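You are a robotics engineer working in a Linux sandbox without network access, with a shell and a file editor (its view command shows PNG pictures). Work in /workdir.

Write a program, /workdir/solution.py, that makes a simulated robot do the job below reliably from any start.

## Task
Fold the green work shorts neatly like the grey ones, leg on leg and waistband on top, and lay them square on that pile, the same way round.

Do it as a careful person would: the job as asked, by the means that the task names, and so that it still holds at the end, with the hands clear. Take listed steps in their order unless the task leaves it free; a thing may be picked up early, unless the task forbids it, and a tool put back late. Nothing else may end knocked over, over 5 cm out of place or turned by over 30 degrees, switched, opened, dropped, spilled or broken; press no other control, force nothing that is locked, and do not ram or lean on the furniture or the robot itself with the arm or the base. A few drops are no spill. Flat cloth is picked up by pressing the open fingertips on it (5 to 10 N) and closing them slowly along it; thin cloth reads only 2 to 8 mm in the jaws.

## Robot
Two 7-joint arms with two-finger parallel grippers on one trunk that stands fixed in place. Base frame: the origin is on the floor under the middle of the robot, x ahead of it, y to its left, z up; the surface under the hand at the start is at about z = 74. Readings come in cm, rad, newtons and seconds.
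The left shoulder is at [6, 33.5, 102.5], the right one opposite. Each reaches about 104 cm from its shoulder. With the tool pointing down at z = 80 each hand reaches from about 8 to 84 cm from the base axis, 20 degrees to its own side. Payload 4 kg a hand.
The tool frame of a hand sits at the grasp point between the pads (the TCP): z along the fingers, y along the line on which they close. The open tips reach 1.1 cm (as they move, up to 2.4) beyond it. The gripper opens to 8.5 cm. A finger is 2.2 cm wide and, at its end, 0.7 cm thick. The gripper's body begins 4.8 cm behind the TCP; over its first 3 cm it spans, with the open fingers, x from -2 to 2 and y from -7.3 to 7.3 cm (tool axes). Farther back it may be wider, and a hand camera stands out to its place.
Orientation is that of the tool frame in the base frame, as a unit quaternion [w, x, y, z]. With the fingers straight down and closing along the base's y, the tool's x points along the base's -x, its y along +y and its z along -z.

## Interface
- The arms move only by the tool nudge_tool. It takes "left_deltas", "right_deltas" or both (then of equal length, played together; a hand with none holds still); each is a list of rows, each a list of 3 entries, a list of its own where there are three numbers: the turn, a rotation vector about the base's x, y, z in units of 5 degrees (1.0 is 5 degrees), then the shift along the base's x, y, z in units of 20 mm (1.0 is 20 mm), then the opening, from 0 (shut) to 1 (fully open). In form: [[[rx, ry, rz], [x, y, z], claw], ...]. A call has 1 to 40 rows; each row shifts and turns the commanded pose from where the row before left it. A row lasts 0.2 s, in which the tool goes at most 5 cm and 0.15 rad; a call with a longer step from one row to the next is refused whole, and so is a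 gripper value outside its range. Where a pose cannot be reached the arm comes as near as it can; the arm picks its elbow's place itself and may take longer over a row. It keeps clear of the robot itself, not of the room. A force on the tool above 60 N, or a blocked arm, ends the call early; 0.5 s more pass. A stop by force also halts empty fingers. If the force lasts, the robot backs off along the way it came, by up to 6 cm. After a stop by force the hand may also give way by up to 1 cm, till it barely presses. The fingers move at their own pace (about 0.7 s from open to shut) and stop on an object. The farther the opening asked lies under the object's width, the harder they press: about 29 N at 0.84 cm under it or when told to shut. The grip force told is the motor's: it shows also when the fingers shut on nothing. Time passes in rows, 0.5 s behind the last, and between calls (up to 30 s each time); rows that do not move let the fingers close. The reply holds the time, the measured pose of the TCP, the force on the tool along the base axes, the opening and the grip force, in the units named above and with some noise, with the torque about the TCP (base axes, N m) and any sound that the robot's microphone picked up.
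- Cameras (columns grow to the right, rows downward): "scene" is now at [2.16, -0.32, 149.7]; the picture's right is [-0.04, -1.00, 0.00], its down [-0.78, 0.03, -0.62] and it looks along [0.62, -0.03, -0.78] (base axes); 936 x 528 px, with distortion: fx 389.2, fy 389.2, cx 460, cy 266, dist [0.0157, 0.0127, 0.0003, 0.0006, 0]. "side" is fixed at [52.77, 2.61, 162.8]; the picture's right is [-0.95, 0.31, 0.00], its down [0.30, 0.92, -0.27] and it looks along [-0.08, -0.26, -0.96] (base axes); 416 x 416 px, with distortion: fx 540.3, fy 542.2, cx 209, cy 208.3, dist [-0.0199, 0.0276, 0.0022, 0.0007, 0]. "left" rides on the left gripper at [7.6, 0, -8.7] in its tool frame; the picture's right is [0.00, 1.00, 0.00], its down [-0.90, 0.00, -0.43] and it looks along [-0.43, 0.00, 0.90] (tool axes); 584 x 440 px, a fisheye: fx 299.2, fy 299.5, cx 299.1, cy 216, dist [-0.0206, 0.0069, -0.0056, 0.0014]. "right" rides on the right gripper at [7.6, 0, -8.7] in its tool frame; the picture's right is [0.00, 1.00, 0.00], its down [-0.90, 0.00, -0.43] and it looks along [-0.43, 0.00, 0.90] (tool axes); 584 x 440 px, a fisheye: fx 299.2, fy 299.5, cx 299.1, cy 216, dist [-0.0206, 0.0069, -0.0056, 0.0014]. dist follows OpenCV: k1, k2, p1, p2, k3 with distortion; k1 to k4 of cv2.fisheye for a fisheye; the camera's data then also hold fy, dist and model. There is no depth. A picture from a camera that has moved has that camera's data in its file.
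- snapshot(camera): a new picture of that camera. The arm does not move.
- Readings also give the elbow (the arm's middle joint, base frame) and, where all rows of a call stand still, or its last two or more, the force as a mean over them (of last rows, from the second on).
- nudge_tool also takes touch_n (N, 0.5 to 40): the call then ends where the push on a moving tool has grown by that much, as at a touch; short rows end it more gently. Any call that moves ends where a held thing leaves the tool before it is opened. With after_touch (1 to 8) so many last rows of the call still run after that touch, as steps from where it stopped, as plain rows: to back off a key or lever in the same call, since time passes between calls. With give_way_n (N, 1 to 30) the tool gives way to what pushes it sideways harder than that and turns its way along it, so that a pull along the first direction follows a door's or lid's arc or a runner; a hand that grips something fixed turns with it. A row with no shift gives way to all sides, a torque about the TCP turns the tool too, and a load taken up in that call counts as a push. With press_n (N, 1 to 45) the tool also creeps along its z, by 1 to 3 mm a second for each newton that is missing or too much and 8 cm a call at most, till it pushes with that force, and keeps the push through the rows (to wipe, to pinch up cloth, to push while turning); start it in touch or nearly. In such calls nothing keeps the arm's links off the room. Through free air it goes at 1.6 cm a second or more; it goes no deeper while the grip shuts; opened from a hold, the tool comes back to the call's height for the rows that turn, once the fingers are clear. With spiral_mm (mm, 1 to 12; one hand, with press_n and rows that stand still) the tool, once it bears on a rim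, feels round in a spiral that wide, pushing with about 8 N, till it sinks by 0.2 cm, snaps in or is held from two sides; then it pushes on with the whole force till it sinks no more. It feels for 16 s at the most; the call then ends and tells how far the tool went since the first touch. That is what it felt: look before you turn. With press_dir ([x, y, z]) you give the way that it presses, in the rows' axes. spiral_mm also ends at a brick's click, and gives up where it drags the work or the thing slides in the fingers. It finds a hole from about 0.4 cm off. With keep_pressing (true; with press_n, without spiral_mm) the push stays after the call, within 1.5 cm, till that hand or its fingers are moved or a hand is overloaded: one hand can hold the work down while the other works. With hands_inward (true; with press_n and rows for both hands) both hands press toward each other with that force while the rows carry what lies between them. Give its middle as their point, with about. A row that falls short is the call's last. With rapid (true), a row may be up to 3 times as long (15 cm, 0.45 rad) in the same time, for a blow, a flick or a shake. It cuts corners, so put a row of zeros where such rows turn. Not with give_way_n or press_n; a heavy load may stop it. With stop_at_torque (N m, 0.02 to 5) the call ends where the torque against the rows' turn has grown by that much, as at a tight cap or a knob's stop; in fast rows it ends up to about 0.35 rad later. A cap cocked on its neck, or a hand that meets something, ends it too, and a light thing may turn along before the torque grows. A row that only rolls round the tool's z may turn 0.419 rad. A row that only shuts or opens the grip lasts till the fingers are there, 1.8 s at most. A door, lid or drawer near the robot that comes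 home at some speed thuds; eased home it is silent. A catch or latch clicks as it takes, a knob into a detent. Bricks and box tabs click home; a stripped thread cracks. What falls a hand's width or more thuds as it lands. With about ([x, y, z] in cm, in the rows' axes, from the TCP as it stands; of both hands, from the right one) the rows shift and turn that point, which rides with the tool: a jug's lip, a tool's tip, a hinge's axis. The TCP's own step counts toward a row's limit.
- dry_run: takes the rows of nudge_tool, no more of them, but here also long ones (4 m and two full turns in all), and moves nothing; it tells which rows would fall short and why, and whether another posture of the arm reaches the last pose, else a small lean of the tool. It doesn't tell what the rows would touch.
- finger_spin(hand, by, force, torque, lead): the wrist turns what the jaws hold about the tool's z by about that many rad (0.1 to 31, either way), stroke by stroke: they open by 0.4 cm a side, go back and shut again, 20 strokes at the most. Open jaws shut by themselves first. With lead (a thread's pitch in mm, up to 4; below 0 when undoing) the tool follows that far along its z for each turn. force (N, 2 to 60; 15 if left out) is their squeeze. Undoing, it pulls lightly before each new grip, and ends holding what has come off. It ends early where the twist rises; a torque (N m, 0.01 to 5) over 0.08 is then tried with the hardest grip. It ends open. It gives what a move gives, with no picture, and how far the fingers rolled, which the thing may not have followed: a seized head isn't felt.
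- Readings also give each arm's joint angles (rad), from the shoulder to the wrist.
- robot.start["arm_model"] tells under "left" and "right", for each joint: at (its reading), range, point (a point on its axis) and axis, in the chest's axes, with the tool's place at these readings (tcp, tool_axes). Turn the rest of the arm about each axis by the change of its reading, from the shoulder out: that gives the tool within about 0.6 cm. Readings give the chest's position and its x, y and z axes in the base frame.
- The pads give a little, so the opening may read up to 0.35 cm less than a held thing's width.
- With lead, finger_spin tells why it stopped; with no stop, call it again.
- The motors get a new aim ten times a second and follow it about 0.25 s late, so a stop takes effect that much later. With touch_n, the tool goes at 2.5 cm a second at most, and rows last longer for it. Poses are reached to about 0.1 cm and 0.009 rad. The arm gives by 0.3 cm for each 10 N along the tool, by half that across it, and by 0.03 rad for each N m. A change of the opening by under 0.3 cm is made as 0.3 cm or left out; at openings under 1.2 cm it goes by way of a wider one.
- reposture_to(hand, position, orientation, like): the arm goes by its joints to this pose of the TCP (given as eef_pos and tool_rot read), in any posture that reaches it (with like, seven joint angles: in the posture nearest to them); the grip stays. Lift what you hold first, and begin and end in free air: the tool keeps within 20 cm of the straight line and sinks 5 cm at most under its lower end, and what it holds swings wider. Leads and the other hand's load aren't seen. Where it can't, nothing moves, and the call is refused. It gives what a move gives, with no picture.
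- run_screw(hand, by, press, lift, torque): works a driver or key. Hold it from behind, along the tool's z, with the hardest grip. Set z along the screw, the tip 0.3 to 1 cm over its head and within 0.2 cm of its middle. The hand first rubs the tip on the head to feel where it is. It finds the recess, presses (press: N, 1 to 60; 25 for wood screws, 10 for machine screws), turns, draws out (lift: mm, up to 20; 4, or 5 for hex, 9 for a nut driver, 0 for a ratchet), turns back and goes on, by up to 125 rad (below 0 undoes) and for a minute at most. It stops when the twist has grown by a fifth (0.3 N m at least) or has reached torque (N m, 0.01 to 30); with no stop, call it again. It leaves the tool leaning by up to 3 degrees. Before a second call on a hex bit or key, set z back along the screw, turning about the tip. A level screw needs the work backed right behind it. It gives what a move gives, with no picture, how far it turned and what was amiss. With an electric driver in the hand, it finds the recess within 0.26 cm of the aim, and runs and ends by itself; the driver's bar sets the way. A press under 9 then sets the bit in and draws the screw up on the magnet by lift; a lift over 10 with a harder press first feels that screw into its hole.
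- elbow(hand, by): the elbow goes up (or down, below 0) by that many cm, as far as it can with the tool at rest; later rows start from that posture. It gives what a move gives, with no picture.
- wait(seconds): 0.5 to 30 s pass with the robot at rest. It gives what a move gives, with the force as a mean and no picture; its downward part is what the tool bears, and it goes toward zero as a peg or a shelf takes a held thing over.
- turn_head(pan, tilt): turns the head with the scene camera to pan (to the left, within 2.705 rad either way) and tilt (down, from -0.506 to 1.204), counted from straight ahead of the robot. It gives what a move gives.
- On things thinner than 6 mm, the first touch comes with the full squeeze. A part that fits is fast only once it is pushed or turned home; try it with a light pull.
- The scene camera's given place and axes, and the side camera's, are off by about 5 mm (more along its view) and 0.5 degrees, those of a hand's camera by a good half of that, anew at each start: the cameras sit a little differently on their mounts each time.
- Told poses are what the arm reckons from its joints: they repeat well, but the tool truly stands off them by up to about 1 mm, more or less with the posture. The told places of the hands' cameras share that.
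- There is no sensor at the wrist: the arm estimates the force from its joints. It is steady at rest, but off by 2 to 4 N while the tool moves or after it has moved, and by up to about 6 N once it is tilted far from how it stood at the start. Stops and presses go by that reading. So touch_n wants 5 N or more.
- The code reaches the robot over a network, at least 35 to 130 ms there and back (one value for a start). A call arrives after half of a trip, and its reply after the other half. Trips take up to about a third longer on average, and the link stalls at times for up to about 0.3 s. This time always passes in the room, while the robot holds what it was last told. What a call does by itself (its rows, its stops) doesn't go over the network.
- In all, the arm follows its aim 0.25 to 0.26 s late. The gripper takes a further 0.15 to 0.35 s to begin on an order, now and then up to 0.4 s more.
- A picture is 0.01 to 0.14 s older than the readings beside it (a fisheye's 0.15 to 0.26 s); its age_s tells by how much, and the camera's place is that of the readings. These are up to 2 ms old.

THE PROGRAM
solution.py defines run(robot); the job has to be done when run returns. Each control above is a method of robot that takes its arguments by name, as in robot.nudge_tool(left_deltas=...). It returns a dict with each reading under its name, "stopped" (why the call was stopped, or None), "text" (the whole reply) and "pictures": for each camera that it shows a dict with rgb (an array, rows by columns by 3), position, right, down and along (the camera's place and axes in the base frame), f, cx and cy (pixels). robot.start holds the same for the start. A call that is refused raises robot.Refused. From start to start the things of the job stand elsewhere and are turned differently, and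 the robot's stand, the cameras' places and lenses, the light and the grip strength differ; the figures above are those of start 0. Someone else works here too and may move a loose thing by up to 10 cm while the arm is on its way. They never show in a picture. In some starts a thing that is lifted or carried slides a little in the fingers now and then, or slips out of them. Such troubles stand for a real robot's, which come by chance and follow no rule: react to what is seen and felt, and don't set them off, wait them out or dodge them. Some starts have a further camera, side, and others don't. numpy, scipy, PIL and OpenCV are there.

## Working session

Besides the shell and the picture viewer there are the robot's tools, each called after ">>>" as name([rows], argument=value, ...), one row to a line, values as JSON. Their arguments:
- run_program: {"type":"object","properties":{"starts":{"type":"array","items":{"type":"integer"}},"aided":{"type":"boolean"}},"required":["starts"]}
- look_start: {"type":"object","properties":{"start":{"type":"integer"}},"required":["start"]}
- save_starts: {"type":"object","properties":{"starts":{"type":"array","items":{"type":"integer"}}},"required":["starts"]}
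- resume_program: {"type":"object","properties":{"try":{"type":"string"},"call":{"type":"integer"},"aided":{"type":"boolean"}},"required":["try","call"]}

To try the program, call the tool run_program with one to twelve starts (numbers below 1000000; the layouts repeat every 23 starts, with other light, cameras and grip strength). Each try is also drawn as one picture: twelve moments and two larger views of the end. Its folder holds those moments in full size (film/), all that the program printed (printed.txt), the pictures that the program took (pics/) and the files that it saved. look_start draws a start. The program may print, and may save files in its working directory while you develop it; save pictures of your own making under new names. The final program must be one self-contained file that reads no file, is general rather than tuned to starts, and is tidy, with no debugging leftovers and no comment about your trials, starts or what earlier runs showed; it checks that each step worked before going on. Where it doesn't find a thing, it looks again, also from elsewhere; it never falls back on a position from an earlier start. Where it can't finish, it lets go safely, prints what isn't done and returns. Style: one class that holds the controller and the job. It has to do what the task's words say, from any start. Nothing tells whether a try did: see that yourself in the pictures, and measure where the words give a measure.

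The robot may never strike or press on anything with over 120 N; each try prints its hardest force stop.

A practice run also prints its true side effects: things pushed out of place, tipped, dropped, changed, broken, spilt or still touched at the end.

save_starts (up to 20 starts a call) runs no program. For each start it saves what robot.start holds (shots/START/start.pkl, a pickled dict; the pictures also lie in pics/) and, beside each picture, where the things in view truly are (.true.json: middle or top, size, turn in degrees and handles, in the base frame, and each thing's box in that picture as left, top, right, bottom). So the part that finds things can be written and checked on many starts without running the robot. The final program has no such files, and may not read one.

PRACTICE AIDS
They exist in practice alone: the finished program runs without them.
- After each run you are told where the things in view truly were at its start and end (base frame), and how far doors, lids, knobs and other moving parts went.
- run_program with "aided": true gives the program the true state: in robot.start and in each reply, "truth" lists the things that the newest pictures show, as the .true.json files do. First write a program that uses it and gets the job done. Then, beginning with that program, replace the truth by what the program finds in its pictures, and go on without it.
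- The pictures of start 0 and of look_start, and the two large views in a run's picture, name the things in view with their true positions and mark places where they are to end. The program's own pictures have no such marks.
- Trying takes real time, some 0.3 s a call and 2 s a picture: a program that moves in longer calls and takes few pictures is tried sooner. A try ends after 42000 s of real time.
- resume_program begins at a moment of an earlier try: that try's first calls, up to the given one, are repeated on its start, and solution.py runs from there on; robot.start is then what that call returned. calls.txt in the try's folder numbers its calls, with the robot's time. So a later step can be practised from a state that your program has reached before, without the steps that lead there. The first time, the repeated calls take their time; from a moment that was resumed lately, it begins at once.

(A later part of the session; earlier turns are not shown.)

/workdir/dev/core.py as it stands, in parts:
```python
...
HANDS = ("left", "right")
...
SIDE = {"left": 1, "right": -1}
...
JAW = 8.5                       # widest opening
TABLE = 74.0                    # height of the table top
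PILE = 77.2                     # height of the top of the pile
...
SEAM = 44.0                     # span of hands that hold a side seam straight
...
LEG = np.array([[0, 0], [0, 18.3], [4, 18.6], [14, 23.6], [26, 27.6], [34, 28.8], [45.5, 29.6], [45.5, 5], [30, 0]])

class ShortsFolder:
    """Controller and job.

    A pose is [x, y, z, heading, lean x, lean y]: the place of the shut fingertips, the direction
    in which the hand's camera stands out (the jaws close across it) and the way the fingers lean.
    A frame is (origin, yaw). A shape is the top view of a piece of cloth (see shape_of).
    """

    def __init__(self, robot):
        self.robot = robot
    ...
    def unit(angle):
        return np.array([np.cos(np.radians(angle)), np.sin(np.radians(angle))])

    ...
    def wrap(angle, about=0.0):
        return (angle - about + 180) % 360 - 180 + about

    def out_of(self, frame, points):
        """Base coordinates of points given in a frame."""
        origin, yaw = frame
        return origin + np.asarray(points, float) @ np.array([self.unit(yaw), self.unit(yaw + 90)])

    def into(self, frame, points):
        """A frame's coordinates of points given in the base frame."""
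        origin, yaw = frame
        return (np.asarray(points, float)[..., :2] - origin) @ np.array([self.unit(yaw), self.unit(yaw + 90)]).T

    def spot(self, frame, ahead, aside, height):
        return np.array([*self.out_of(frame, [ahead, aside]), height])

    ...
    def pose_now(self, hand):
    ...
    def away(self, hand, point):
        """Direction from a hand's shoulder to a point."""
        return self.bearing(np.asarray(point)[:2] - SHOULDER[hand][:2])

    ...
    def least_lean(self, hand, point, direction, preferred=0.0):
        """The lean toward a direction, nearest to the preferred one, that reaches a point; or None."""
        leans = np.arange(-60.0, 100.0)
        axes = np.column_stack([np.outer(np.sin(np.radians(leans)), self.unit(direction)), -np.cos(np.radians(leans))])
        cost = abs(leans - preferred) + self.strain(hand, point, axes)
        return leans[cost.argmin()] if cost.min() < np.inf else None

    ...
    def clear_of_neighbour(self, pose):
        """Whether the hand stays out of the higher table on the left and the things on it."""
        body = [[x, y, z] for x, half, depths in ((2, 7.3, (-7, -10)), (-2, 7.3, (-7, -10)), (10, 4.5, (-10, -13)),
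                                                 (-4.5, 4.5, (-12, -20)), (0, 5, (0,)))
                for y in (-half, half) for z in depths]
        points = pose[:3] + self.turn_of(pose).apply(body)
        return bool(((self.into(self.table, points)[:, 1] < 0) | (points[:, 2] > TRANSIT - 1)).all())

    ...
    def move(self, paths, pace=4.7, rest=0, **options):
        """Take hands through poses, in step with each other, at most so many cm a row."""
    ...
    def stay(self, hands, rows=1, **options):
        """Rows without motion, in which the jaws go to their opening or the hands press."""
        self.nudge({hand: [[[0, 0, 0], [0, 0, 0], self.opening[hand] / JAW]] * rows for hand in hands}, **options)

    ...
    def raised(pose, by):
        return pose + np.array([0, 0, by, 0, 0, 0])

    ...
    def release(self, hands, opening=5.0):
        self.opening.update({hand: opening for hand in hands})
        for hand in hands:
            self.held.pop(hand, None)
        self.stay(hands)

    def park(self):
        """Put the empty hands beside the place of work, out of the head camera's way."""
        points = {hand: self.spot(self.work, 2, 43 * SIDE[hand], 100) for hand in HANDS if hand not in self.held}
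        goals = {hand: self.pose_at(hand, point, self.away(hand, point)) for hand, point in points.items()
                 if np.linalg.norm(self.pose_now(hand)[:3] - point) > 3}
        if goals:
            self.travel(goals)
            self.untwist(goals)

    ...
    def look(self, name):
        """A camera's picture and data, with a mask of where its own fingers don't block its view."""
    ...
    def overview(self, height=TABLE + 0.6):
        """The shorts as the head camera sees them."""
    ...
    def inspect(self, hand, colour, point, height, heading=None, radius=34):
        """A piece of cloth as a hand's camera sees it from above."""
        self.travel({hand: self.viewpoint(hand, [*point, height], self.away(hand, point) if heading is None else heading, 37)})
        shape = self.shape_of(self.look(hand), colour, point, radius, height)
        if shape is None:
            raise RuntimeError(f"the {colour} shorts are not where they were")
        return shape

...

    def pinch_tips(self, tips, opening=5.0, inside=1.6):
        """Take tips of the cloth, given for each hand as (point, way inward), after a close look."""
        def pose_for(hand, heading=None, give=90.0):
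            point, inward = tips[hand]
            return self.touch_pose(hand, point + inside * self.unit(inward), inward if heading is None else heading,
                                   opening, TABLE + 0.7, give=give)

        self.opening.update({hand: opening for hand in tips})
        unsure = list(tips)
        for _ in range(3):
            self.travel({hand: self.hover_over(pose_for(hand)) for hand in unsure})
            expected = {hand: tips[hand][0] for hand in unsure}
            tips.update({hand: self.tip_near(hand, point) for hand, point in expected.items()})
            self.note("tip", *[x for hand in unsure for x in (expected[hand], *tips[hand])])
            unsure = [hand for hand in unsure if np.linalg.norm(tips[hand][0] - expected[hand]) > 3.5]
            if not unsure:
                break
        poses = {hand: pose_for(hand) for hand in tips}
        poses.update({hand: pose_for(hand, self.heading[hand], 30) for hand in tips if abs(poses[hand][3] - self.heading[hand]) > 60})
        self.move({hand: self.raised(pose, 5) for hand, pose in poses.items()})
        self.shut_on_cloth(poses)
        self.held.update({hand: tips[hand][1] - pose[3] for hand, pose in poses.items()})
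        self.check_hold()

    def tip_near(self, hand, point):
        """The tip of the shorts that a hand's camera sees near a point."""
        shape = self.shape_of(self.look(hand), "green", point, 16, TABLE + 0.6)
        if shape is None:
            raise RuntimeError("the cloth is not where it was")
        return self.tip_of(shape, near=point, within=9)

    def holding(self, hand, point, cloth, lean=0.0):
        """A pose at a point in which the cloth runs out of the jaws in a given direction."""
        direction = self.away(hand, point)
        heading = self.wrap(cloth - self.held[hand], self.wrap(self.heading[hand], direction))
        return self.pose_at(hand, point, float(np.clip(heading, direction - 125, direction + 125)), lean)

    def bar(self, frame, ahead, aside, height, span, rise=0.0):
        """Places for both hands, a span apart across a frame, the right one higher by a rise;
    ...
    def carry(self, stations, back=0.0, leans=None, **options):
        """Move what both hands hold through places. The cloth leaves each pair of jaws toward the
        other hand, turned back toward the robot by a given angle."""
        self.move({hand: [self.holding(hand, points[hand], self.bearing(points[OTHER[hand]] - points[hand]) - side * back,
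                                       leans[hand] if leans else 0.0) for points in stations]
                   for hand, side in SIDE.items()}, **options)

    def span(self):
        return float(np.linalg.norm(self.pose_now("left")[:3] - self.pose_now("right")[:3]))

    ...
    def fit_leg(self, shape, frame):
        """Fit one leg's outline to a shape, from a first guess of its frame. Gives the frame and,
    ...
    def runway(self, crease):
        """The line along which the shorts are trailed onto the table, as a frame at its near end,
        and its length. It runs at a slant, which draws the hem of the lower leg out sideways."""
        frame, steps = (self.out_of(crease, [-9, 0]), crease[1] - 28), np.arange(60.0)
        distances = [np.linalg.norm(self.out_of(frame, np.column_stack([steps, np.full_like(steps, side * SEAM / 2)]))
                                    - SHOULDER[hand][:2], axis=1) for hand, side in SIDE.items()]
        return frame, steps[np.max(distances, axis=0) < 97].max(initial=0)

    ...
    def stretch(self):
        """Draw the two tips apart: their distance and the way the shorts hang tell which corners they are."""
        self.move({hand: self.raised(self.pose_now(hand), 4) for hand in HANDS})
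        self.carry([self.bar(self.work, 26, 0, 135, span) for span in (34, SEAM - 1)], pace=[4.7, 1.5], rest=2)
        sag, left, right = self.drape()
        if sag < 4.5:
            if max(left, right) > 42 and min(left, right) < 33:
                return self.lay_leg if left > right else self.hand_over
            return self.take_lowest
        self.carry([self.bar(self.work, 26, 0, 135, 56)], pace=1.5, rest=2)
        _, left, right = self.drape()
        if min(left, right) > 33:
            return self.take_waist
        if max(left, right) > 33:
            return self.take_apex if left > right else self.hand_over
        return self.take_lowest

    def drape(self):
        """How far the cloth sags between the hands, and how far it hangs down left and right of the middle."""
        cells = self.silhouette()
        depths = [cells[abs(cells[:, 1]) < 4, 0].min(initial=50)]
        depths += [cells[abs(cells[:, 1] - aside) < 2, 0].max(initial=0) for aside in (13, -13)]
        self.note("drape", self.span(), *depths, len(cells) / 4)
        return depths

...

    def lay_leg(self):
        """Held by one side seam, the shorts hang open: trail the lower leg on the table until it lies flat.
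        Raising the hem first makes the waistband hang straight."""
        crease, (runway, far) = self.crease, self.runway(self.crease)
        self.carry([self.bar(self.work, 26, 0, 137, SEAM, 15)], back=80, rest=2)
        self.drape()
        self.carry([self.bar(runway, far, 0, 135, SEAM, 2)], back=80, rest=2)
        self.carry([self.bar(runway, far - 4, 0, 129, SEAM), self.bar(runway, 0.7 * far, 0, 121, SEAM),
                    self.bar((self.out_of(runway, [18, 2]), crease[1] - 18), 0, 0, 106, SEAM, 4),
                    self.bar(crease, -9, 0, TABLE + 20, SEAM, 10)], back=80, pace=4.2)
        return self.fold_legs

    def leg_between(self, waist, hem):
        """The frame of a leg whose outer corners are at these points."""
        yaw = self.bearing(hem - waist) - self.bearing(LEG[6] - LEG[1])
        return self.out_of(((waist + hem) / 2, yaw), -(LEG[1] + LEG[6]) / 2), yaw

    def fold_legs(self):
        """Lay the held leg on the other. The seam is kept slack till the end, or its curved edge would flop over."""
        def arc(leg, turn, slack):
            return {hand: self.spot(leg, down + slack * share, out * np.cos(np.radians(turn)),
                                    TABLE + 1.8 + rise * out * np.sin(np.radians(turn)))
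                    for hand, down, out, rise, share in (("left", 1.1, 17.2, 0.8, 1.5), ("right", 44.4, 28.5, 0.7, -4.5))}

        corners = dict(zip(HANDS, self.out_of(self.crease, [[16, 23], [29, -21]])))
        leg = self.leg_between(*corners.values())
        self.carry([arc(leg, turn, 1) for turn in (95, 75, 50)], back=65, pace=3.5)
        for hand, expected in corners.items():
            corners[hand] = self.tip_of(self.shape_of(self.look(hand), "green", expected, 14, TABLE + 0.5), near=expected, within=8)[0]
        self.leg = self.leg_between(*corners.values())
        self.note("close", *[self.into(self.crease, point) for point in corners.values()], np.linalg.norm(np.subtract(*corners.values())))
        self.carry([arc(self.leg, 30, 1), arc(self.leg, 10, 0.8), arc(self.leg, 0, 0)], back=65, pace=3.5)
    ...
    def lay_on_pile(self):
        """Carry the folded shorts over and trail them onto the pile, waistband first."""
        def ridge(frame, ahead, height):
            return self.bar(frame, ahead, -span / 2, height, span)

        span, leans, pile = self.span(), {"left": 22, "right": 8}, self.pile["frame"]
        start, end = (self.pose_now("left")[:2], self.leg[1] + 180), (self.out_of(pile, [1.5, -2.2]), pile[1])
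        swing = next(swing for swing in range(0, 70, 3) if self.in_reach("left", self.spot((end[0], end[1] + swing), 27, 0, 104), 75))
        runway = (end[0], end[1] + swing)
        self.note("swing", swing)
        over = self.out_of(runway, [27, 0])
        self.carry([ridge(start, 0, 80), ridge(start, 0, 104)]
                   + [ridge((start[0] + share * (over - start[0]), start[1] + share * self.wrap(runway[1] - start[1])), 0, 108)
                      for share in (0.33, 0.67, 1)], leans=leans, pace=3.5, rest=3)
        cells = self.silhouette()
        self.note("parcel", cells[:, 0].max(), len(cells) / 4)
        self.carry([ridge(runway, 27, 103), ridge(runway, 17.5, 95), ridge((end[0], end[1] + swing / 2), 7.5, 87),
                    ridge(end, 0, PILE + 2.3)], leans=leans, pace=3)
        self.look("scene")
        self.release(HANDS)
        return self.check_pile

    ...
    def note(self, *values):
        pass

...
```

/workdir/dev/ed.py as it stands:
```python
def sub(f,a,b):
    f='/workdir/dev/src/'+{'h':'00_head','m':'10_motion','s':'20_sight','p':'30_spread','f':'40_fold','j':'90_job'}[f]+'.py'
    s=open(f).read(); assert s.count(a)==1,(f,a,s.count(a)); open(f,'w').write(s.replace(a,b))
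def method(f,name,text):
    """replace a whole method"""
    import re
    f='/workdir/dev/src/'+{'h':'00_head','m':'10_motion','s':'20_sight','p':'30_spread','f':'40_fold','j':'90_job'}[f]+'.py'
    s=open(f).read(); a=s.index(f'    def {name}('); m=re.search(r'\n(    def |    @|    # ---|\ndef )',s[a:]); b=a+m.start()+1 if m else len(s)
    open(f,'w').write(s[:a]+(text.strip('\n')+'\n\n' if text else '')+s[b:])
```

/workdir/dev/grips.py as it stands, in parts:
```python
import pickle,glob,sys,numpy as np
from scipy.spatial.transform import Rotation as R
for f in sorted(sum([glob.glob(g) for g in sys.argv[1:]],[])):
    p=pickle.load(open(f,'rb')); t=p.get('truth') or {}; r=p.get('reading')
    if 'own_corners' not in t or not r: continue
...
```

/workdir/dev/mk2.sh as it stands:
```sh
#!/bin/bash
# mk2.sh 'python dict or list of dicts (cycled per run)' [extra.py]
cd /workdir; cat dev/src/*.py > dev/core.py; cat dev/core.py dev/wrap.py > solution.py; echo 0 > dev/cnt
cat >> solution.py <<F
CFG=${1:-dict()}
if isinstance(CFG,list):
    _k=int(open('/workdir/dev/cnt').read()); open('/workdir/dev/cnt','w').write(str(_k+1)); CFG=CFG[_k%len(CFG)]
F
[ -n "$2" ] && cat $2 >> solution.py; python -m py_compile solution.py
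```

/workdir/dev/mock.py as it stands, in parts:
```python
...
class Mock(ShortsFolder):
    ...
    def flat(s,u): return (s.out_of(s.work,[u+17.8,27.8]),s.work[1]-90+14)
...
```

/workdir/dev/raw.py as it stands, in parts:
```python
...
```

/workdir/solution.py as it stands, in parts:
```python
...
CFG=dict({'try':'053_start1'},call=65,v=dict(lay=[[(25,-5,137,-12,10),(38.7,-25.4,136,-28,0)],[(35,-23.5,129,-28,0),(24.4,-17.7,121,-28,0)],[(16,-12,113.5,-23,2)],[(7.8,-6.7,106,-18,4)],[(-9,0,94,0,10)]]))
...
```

View /workdir/out/a.png

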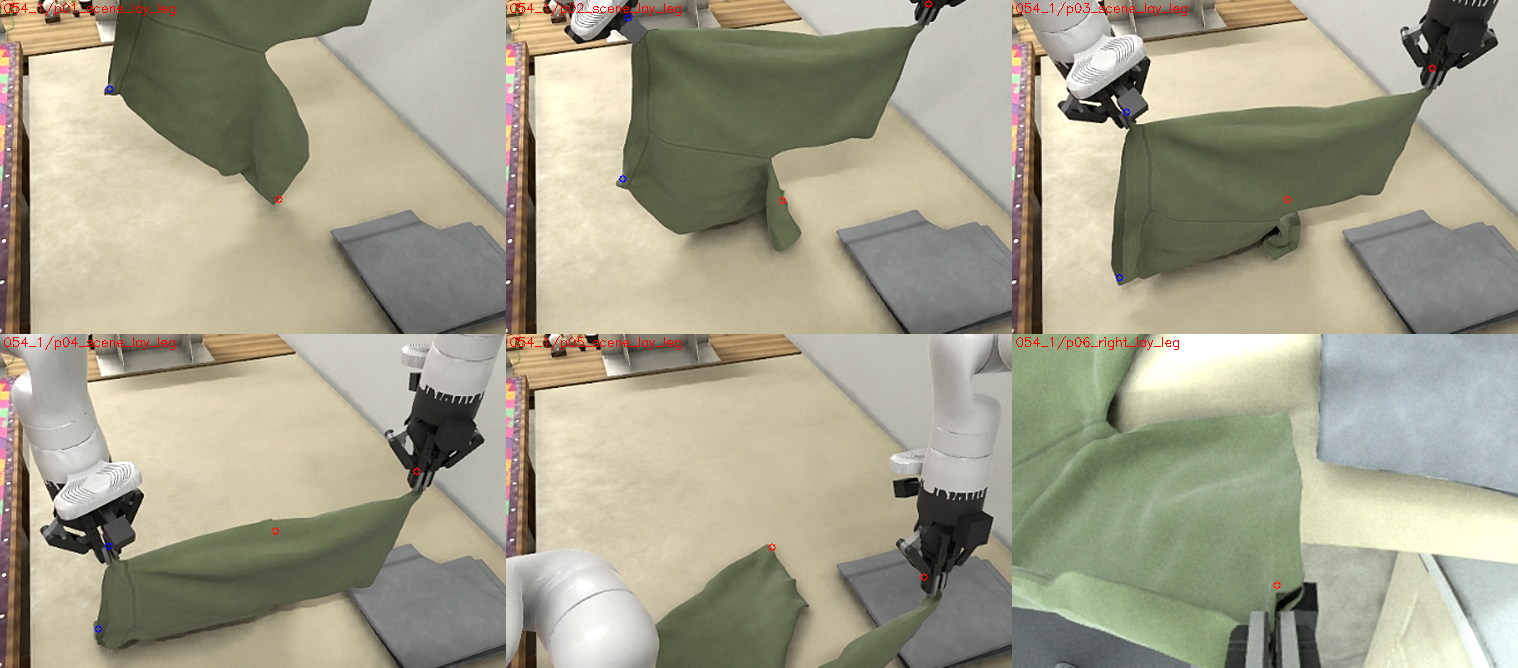

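```bash
cd /workdir && python - <<'E'
import sys; sys.path.insert(0,'dev')
from ed import *
method('m','pose_on','''
    def pose_on(self, hand, point, heading, give=90.0, preferred=0.0, reverse=0.0):
        """A pose with both fingertips level at a point, near a heading or (at a cost) its reverse: as
        far points need a lean, and that only goes across the jaws, the heading may give way."""
        direction, options = self.away(hand, point), []
        for change, flip in itertools.product(np.arange(-give, give + 1, 5.0), (0, 1)):
            turned = self.wrap(heading + change + 180 * flip, direction)
            lean = self.least_lean(hand, point, turned, preferred) if abs(turned - direction) < 110 else None
            if lean is not None and -35 <= lean <= 58:
                pose = np.array([*point, turned, *(lean * self.unit(turned))])
                pose[2] += 1.1 * abs(np.sin(np.radians(lean)))
                if self.clear_of_neighbour(pose):
                    options.append((abs(lean - preferred) + 0.7 * abs(change) + 0.02 * abs(turned - direction) + reverse * flip, pose))
        if not options:
            raise RuntimeError(f"the {hand} hand cannot get at {np.round(point).tolist()}")
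        return min(options, key=lambda option: option[0])[1]
''')
sub('m','def pinch_tips(self, tips, opening=5.0, inside=1.6):','def pinch_tips(self, tips, opening=5.0, inside=1.6, **limits):')
sub('m','''inward if heading is None else heading,
                                   opening, TABLE + 0.7, give=give)''','''inward + 180 if heading is None else heading,
                                   opening, TABLE + 0.7, give=give, **limits)''')
sub('p','return self.lay_leg if left','return self.turn_over if left')
method('f','lay_leg','''
    def lay_leg(self):
        """Held by one side seam, the shorts hang open: swing the lower leg out and trail it on the
        table until it lies flat. Raising the hem first makes the waistband hang straight."""
        crease, (runway, far) = self.crease, self.runway(self.crease)
        self.carry([self.bar(self.work, 22, 0, 137, SEAM, 15)], back=80, rest=2)
        self.drape()
        self.carry([self.bar(runway, far - 1, 0, 138, SEAM, 2), self.bar(runway, far - 2, 0, 129, SEAM),
                    self.bar(runway, 0.7 * far, 0, 121, SEAM),
                    self.bar((self.out_of(runway, [18, 2]), crease[1] - 18), 0, 0, 106, SEAM, 4),
                    self.bar(crease, -9, 0, TABLE + 20, SEAM, 10)], back=80)

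    def turn_over(self):
        """Change to the corners of the other leg, which lie flat and can be taken by their very tips."""
        self.lay_leg()
        return self.take_seam

    def take_seam(self):
        self.carry([self.bar(self.crease, -4, 0, TABLE + 4, SEAM - 2)], back=80)
        self.release(HANDS)
        self.pinch_tips({hand: (self.out_of(self.crease, CORNER[hand]), self.crease[1] - 135 * side) for hand, side in SIDE.items()},
                        opening=4.6, inside=1.2, reverse=30)
        self.move({hand: self.raised(self.pose_now(hand), 4) for hand in HANDS})
        self.note("span", self.span())
        self.carry([self.bar((self.crease[0], self.crease[1] + 8), 14, 0, 100, SEAM, 8), self.bar(self.work, 20, 0, 122, SEAM, 12)], back=80)
        return self.lay_again

    def lay_again(self):
        self.lay_leg()
        return self.fold_legs
''')
sub('h','''
class Shorts''','''CORNER = {"left": (15, 23), "right": (29, -21)}     # where the lower leg's outer corners come to lie, from the crease

class Shorts''')
sub('h',''']])

CORNER''',''']])
CORNER''')
sub('h','''crease

class''','''crease


class''')
E
cat > dev/x4.py <<'E'
def fold_legs(self):
    V=CFG['v']
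    def at(leg, left, right):
        return {h: self.spot(leg, p[0], p[1], TABLE+p[2]) for h,p in zip(HANDS,(left,right))}
    def near():
        shape = self.overview(TABLE + 1.0)
        down, out = self.into(self.leg, shape["cells"]).T
        e=[out[abs(down - d) < 1].min(initial=99) - np.interp(d,[30,45.5],[0,5]) for d in (2,6,10,16,22,28,34,38,41,43)]
        self.note("near", np.array(e)); return e
    self.leg = self.leg_between(*self.out_of(self.crease, list(CORNER.values())))
    self.overview()
    for k,path in enumerate(V['paths']):
        P_={h:[] for h in HANDS}
        for l,r in path:
            pts=at(self.leg,l,r)
            for h,p,c in zip(HANDS,(l,r),V['cloth']):
                P_[h].append(self.holding(h,pts[h],self.leg[1]+c,p[3] if len(p)>3 else 0))
        self.move(P_,pace=3)
        if k==0:
            C=[self.tip_near(h,self.out_of(self.leg,LEG[i]))[0] for h,i in zip(HANDS,(1,6))]; self.leg=self.leg_between(*C)
            self.note("close", *[self.into(self.crease, point) for point in C], np.linalg.norm(C[0]-C[1]))
        near()
    if V.get('press'):
        self.stay(HANDS, 4, press_n=V['press'], press_dir=[0,0,-1])
        self.opening.update(left=5,right=5); self.held={}
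        self.stay(HANDS, 1, press_n=V['press'], press_dir=[0,0,-1])
    else: self.release(HANDS)
    self.park()
    self.opening['right']=JAW
    shape = self.inspect("right", "green", self.out_of(self.leg, [24, 17]), TABLE + 0.7, self.leg[1] + 90)
    self.leg, depths = self.fit_leg(shape, self.leg)
    self.note("half", shape["area"], *[np.array([depth.min(), depth.max()]) for depth in depths])
    return self.take_middle if V.get('on') else None
ShortsFolder.fold_legs=fold_legs
E
bash dev/mk2.sh "dict({'try':'050_start1'},call=54,step='take_seam',v=dict(press=4,cloth=(-45,-135),paths=[[((1.5,0,14),(45,0,25)),((1,5,13),(44.5,8,22)),((1,9,12),(44,17,18))],[((0.8,15,6),(43,25,13))],[((0.8,16.5,1.8),(39.5,25.5,11))],[((0.8,16.5,1.8),(41,27,6)),((0.8,16.5,1.8),(44,28,1.8))]]))" dev/x4.py
```

```text
(no output)
```

>>> resume_program(try="050_start1", call=54, aided=true)

```text
start 1: the program ran to its end; ended at 152 s after 31 calls; force stops 0; side effects: none; picture: runs/055_start1/film.png
truly, at the start (base frame, cm): green shorts middle [58.1, -19.5, 77.3], its own corners (two of the hem, then the upper outer ends) [[53.4, -18.3, 74.1], [53.3, -30.0, 74.1], [64.1, -32.0, 74.4], [67.5, -17.2, 74.3]], the middle of its top edge [59.8, -27.3, 74.1], 19% lying open; notched end middle [45.6, 30.6, 82.5], turned -91.0 degrees; sample box middle [64.1, 30.7, 82.6], turned -91.0 degrees; plain end middle [45.7, 35.4, 82.5], turned -91.0 degrees; folded grey shorts middle [50.2, -59.4, 76.4], turned -90.0 degrees; folded grey shorts middle [48.3, -60.9, 74.8], turned -92.0 degrees
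truly, at the end (base frame, cm): green shorts middle [51.1, -14.0, 74.8], its own corners (two of the hem, then the upper outer ends) [[73.8, -32.1, 74.9], [73.0, -31.6, 76.7], [48.6, 9.2, 76.5], [50.6, 9.2, 75.5]], the middle of its top edge [32.8, 5.4, 74.6], 47% lying open; notched end middle [45.6, 30.6, 82.5], turned -91.0 degrees; plain end middle [45.7, 35.4, 82.5], turned -91.0 degrees; sample box middle [64.1, 30.7, 82.6], turned -91.0 degrees; plywood back middle [47.6, 53.5, 81.1], turned -91.0 degrees
```

```bash
cd /workdir; d=runs/055_start1; tail -n +11 $d/log.txt | grep -v "snap.*scene" | cut -c1-170;  python dev/grips.py "$d/p03*"; python dev/top.py 4 0.2 25 87 -52 22 r:$d/p03* $d/p04* r:$d/p05* r:$d/p06* $d/p08* $d/p09* $d/p10* $d/p11*
```

```text
  63 t=118/124 P l [49.3, 5.3, 76.6] F[2, 0, 7] g0.48 r [71.2, -34.0, 76.6] F[0, -3, 7] g0.27  
  64 t=118/133  l [49.1, 5.4, 80.0] F[1, 1, -1] g0.48 r [71.0, -33.9, 79.9] F[0, 2, -1] g0.27  
   # span 45.0
  65 t=122/172  l [59.6, 5.4, 118.2] F[1, 0, 0] g0.48 r [60.6, -37.3, 130.1] F[1, 2, -3] g0.27  
== lay_again at call 65 t=122
  66 t=124/191  l [60.9, 5.2, 131.6] F[-1, 2, 0] g0.48 r [61.8, -36.6, 146.1] F[0, 0, -3] g0.27  
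   # drape 44.0 0.0 50.0 66.0 1878.5
  68 t=130/264  l [27.8, 0.6, 91.4] F[3, 0, -1] g0.48 r [37.1, -41.5, 101.4] F[0, 1, 0] g0.27  
== fold_legs at call 68 t=130
  69 t=132/277   
  71 t=135/312  l [42.0, 3.9, 88.4] F[0, 0, -1] g0.48 r [61.4, -35.4, 94.4] F[-1, -2, 0] g0.27  
  72 snap p05 left [[72.8, -32.4, 75.5], [62.6, -36.1, 92.9], [42.9, 5.5, 87.0], [50.3, 9.0, 75.9]] 93.8
  73 snap p06 right [[72.8, -32.4, 75.5], [62.7, -36.1, 92.9], [42.9, 5.5, 87.0], [50.3, 9.0, 75.9]] 93.8
   # close [14.0, 24.8] [28.6, -19.8] 46.9
   # near [-0.8, -1.6, -1.7, -1.7, -1.7, -1.1, -1.4, -2.0, -2.7, -3.2]
  75 t=138/342  l [46.5, 6.9, 82.3] F[0, 0, -1] g0.48 r [68.0, -30.8, 89.4] F[-1, 0, 0] g0.27  
   # near [0.0, 0.1, 0.2, 0.2, 0.2, 0.8, 1.5, 1.0, 0.6, -0.0]
  77 t=139/356  l [48.0, 7.4, 78.2] F[0, 1, 0] g0.48 r [67.5, -27.3, 87.4] F[1, -1, 1] g0.27  
   # near [0.1, 0.2, 0.2, 0.1, 0.2, 0.8, 1.7, 1.2, 0.8, 0.2]
  79 t=141/373  l [48.1, 7.4, 78.2] F[0, 0, 0] g0.48 r [71.1, -30.8, 78.3] F[0, 0, 1] g0.27  
   # near [0.2, 0.3, 0.2, 0.3, 0.3, 0.8, 1.7, 1.2, 0.8, 0.2]
  81 t=142/392 P l [48.0, 7.4, 77.9] F[0, 1, 2] g0.48 r [71.2, -30.8, 77.8] F[1, -1, 3] g0.27  
  82 t=144/407 P l [48.0, 7.4, 77.9] F[0, 1, 0] g5.0 r [71.2, -30.8, 77.7] F[0, 1, 1] g5.03  
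  83 t=148/417  l [41.7, 26.2, 102.4] F[2, 0, -1] g5.0 r [44.5, -59.8, 102.4] F[0, -1, -1] g5.03  
  84 t=152/421  r [51.0, -16.4, 102.7] F[0, 0, 0] g8.52  
  85 snap p11 right [[73.8, -32.1, 74.9], [73.0, -31.6, 76.7], [48.6, 9.2, 76.5], [50.6, 9.2, 75.5]] 77.4
   # half 1161.4 [0.2, 1.5] [0.4, 0.7] [0.0, 0.4] [-0.5, 0.7] [-0.8, 0.5] [0.0, 0.2] [0.1, 1.3] [-0.7, 0.1] [-0.2, 1.0]
END
055_1/p03_lay_again  l:W2 d=2.0 tool=[1.7, 0.0, -1.0] g=0.48  r:H1 d=1.7 tool=[1.4, -0.1, -1.0] g=0.27
```

View /workdir/out/a.png

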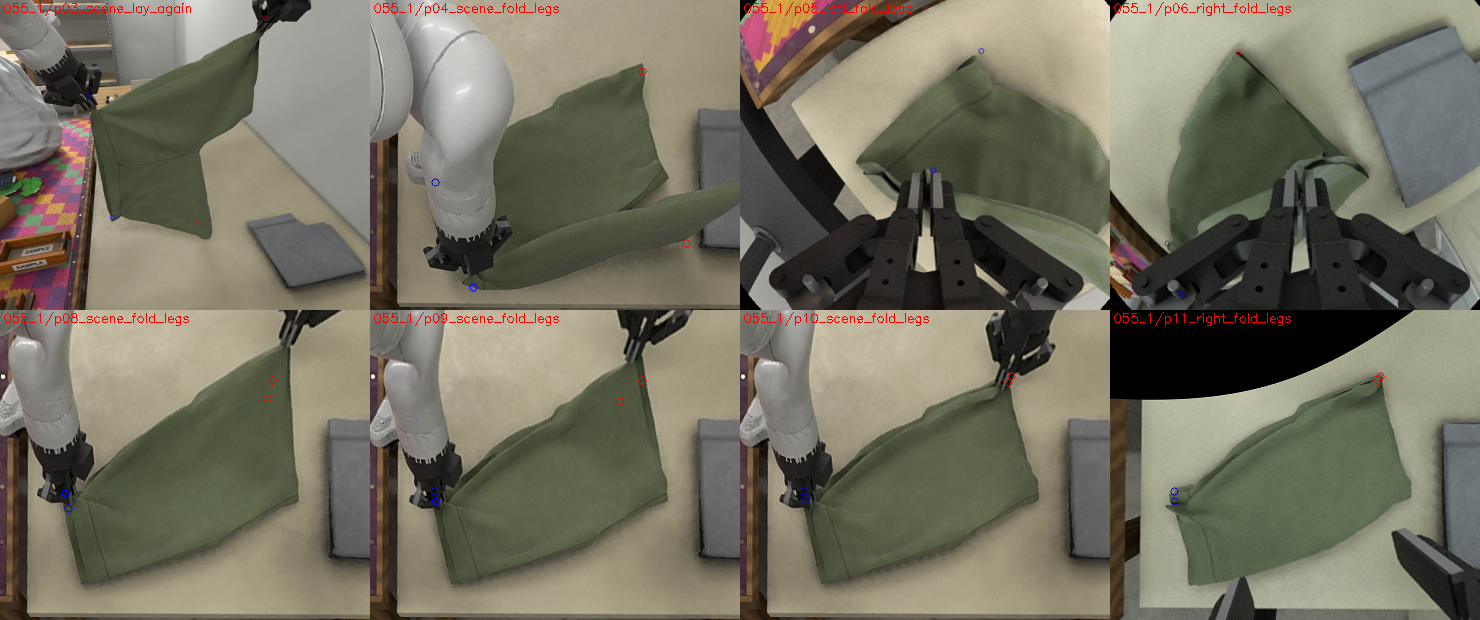

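```bash
cd /workdir && python dev/raw.py 1 2.2 runs/055_start1/p11*
```

```text
(no output)
```

View /workdir/out/a.png

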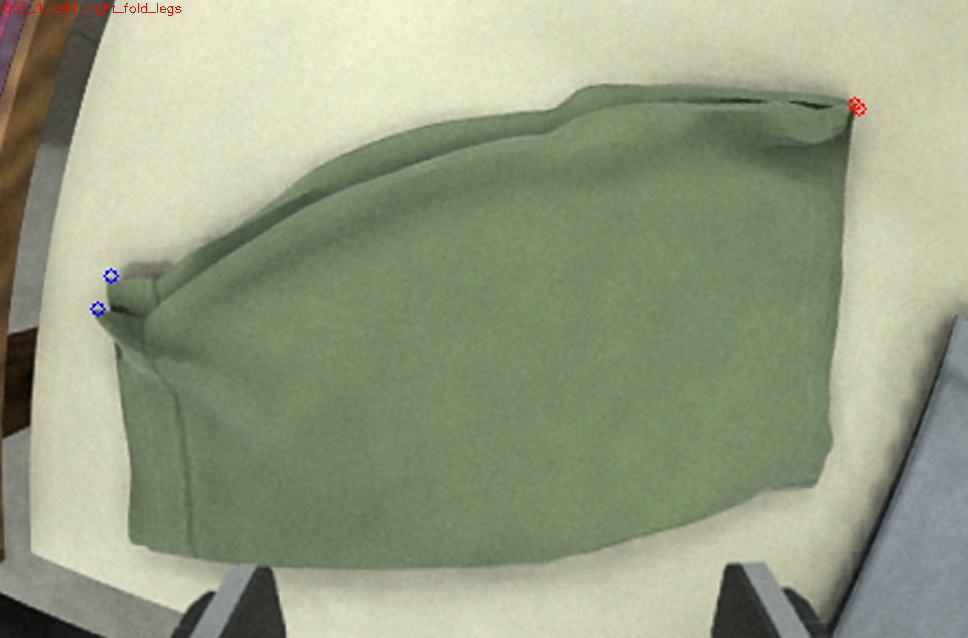

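```bash
cd /workdir && python - <<'E'
import sys; sys.path.insert(0,'dev')
from ed import *
method('f','fold_legs','''
    def fold_legs(self):
        """Lay the held leg on the other, the waist corner first, so that the curved seam rolls out flat."""
        def go(left, right):
            self.move({hand: [self.holding(hand, self.spot(self.leg, down, out, TABLE + height), self.leg[1] - 90 + 45 * SIDE[hand])
                              for down, out, height in path] for hand, path in zip(HANDS, (left, right))}, pace=3)

        corners = {hand: self.out_of(self.crease, CORNER[hand]) for hand in HANDS}
        self.leg = self.leg_between(*corners.values())
        go([(1.5, 0, 14), (1, 5, 13), (1, 9, 12)], [(45, 0, 25), (44.5, 8, 22), (44, 17, 18)])
        waist, hem = (self.tip_near(hand, corners[hand])[0] for hand in HANDS)
        self.note("close", self.into(self.crease, waist), self.into(self.crease, hem), np.linalg.norm(waist - hem))
        self.leg = self.leg_between(waist, hem)
        go([(1, 15.3, 6.5)] + [(1, 16.8, 1.6)] * 3, [(43.3, 25, 13), (39.5, 25.5, 11), (41, 27, 6), (44, 28, 1.6)])
        self.let_go()
        return self.take_middle
''')
sub('m','''    def park(self):''','''    def let_go(self):
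        """Open both hands while they press lightly, which spreads the pinched cloth again."""
        self.stay(HANDS, 4, press_n=6, press_dir=[0, 0, -1])
        self.release(HANDS, press_n=6, press_dir=[0, 0, -1])

    def park(self):''')
method('m','release','''
    def release(self, hands, **options):
        self.opening.update({hand: 5.0 for hand in hands})
        for hand in hands:
            self.held.pop(hand, None)
        self.stay(hands, **options)
''')
sub('f','self.out_of(pile, [1.5, -2.2])','self.out_of(pile, [2.5, -2.2])')
sub('f','''        self.carry([ridge(runway, 27, 103), ridge(runway, 17.5, 95), ridge((end[0], end[1] + swing / 2), 7.5, 87),
                    ridge(end, 0, PILE + 2.3)], leans=leans, pace=3)
        self.look("scene")
''','''        self.carry([ridge(runway, 27, 103), ridge(runway, 17.5, 95), ridge((end[0], end[1] + swing / 2), 6, 87)], leans=leans, pace=3)
        self.look("left"), self.look("right")
        self.carry([ridge(end, 0, PILE + 2.3)], leans=leans, pace=3)
''')
E
bash dev/mk2.sh "dict({'try':'055_start1'},call=68)"
```

```text
(no output)
```

>>> resume_program(try="055_start1", call=68, aided=true)

```text
start 1: the program ran to its end; ended at 188 s after 27 calls; force stops 0; side effects: none; picture: runs/056_start1/film.png
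truly, at the start (base frame, cm): green shorts middle [58.1, -19.5, 77.3], its own corners (two of the hem, then the upper outer ends) [[53.4, -18.3, 74.1], [53.3, -30.0, 74.1], [64.1, -32.0, 74.4], [67.5, -17.2, 74.3]], the middle of its top edge [59.8, -27.3, 74.1], 19% lying open; notched end middle [45.6, 30.6, 82.5], turned -91.0 degrees; sample box middle [64.1, 30.7, 82.6], turned -91.0 degrees; plain end middle [45.7, 35.4, 82.5], turned -91.0 degrees; folded grey shorts middle [50.2, -59.4, 76.4], turned -90.0 degrees; folded grey shorts middle [48.3, -60.9, 74.8], turned -92.0 degrees
truly, at the end (base frame, cm): green shorts middle [49.4, -56.7, 78.3], its own corners (two of the hem, then the upper outer ends) [[58.6, -72.6, 79.3], [55.5, -72.3, 78.1], [63.8, -61.9, 80.0], [63.8, -63.7, 78.7]], the middle of its top edge [63.9, -45.0, 77.7], 30% lying open; notched end middle [45.6, 30.6, 82.5], turned -91.0 degrees; plain end middle [45.7, 35.4, 82.5], turned -91.0 degrees; folded grey shorts middle [50.2, -59.4, 76.4], turned -90.0 degrees; folded grey shorts middle [48.3, -60.9, 74.8], turned -92.0 degrees; sample box middle [64.1, 30.7, 82.6], turned -91.0 degrees; plywood back middle [47.6, 53.5, 81.1], turned -91.0 degrees
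```

```bash
cd /workdir; d=runs/056_start1; cat $d/log.txt | cut -c1-170; python dev/raw.py 3 1.15 $d/p03* $d/p04* $d/p05* $d/p06* $d/p07* $d/p08*
```

```text
== fold_legs at call 68 t=0
  69 t=133/29  l [42.0, 4.0, 88.4] F[-1, 1, 0] g0.48 r [61.3, -35.3, 94.4] F[-2, 1, 0] g0.27  
  70 snap p01 left [[72.8, -32.4, 75.5], [62.6, -36.1, 92.9], [42.9, 5.5, 87.0], [50.3, 9.0, 75.9]] 93.8
  71 snap p02 right [[72.8, -32.4, 75.5], [62.7, -36.1, 92.9], [42.9, 5.5, 87.0], [50.3, 9.0, 75.9]] 93.8
   # close [14.0, 24.9] [28.6, -19.9] 47.1
  72 t=137/73  l [48.4, 7.1, 78.0] F[0, 3, 0] g0.48 r [71.1, -30.9, 78.0] F[0, -2, 2] g0.27  
  73 t=138/92 P l [48.4, 7.2, 77.6] F[0, 1, 1] g0.48 r [71.2, -30.9, 77.6] F[1, -1, 3] g0.27  
  74 t=140/111 P l [48.4, 7.1, 77.5] F[0, 0, 1] g5.0 r [71.1, -30.9, 77.4] F[1, -2, 2] g5.03  
== take_middle at call 74 t=140
  75 t=144/122  l [41.6, 26.2, 102.4] F[1, -1, -2] g5.0 r [44.6, -59.8, 102.4] F[0, -2, 0] g5.03  
  76 t=147/125  r [44.8, -55.1, 105.2] F[0, -2, 1] g8.52  
  77 snap p03 right [[74.0, -31.9, 74.6], [73.1, -31.6, 76.2], [49.1, 9.1, 76.5], [50.6, 9.2, 75.4]] 77.2
  78 t=150/130  r [48.1, -17.0, 102.7] F[0, -2, 1] g8.52  
  79 snap p04 right [[74.0, -31.9, 74.6], [73.1, -31.6, 76.2], [49.1, 9.1, 76.5], [50.6, 9.2, 75.4]] 77.2
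   # half 1154.1 [0.3, 1.5] [0.4, 0.7] [-0.1, 0.3] [-0.6, 0.5] [-0.9, 0.3] [0.1, 0.4] [0.1, 0.9] [-0.6, 0.2] [-0.2, 0.9]
  80 t=154/136  l [41.0, -19.9, 85.3] F[0, 1, -2] g5.47 r [64.1, -13.2, 85.0] F[-1, -2, 1] g5.53  
  81 t=156/148  l [41.0, -20.2, 77.3] F[-1, 1, 0] g5.47 r [64.1, -13.2, 77.0] F[2, -2, 2] g5.53  
  82 t=157/163 P l [41.0, -20.3, 76.7] F[0, 2, 4] g5.53 r [64.1, -13.2, 76.5] F[-1, -2, 3] g5.53  
  83 t=163/260 P l [41.1, -20.4, 77.0] F[0, 1, 9] g0.8 r [64.2, -13.0, 77.0] F[2, 1, 9] g0.8  
== lay_on_pile at call 83 t=163
   # swing 0
  84 t=170/367  l [65.0, -44.1, 108.0] F[-2, 2, 0] g0.48 r [65.8, -69.1, 109.8] F[0, 1, 0] g0.56  
  85 t=172/385   
  86 snap p05 scene [[67.8, -72.4, 86.8], [64.2, -71.3, 88.4], [72.2, -61.8, 84.1], [68.9, -63.4, 82.7]] 109.2
   # parcel 23.0 605.2
  87 t=175/429  l [45.0, -45.0, 89.1] F[0, 1, -1] g0.44 r [45.2, -69.3, 89.4] F[2, 0, -1] g0.56  
  88 snap p06 left [[59.9, -71.6, 77.4], [56.0, -71.6, 78.3], [67.6, -62.0, 77.2], [66.5, -63.5, 75.1]] 89.0
  89 snap p07 right [[59.9, -71.6, 77.5], [56.0, -71.6, 78.3], [67.6, -62.0, 77.3], [66.5, -63.5, 75.2]] 89.0
  90 t=177/454  l [39.1, -45.1, 81.6] F[2, 1, 2] g0.44 r [39.3, -69.2, 81.9] F[2, 0, 2] g0.56  
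  91 t=179/471  l [39.1, -45.1, 81.6] F[-1, 0, -1] g5.0 r [39.2, -69.2, 81.9] F[0, -2, 2] g4.96  
== check_pile at call 91 t=179
  92 t=184/482  l [41.6, 26.1, 102.3] F[0, 0, 0] g5.0 r [44.6, -59.8, 102.3] F[0, -2, 0] g4.96  
  93 t=186/485  r [46.1, -56.6, 106.6] F[-1, -2, 0] g8.52  
  94 snap p08 right [[58.6, -72.6, 79.3], [55.5, -72.3, 78.1], [63.8, -61.9, 80.0], [63.8, -63.7, 78.7]] 80.8
   # final [0.4, 0.5] -1.1 26.7 28.9 5.3
  95 t=188/489  r [44.5, -59.8, 102.3] F[0, 0, 3] g8.52  
END
```

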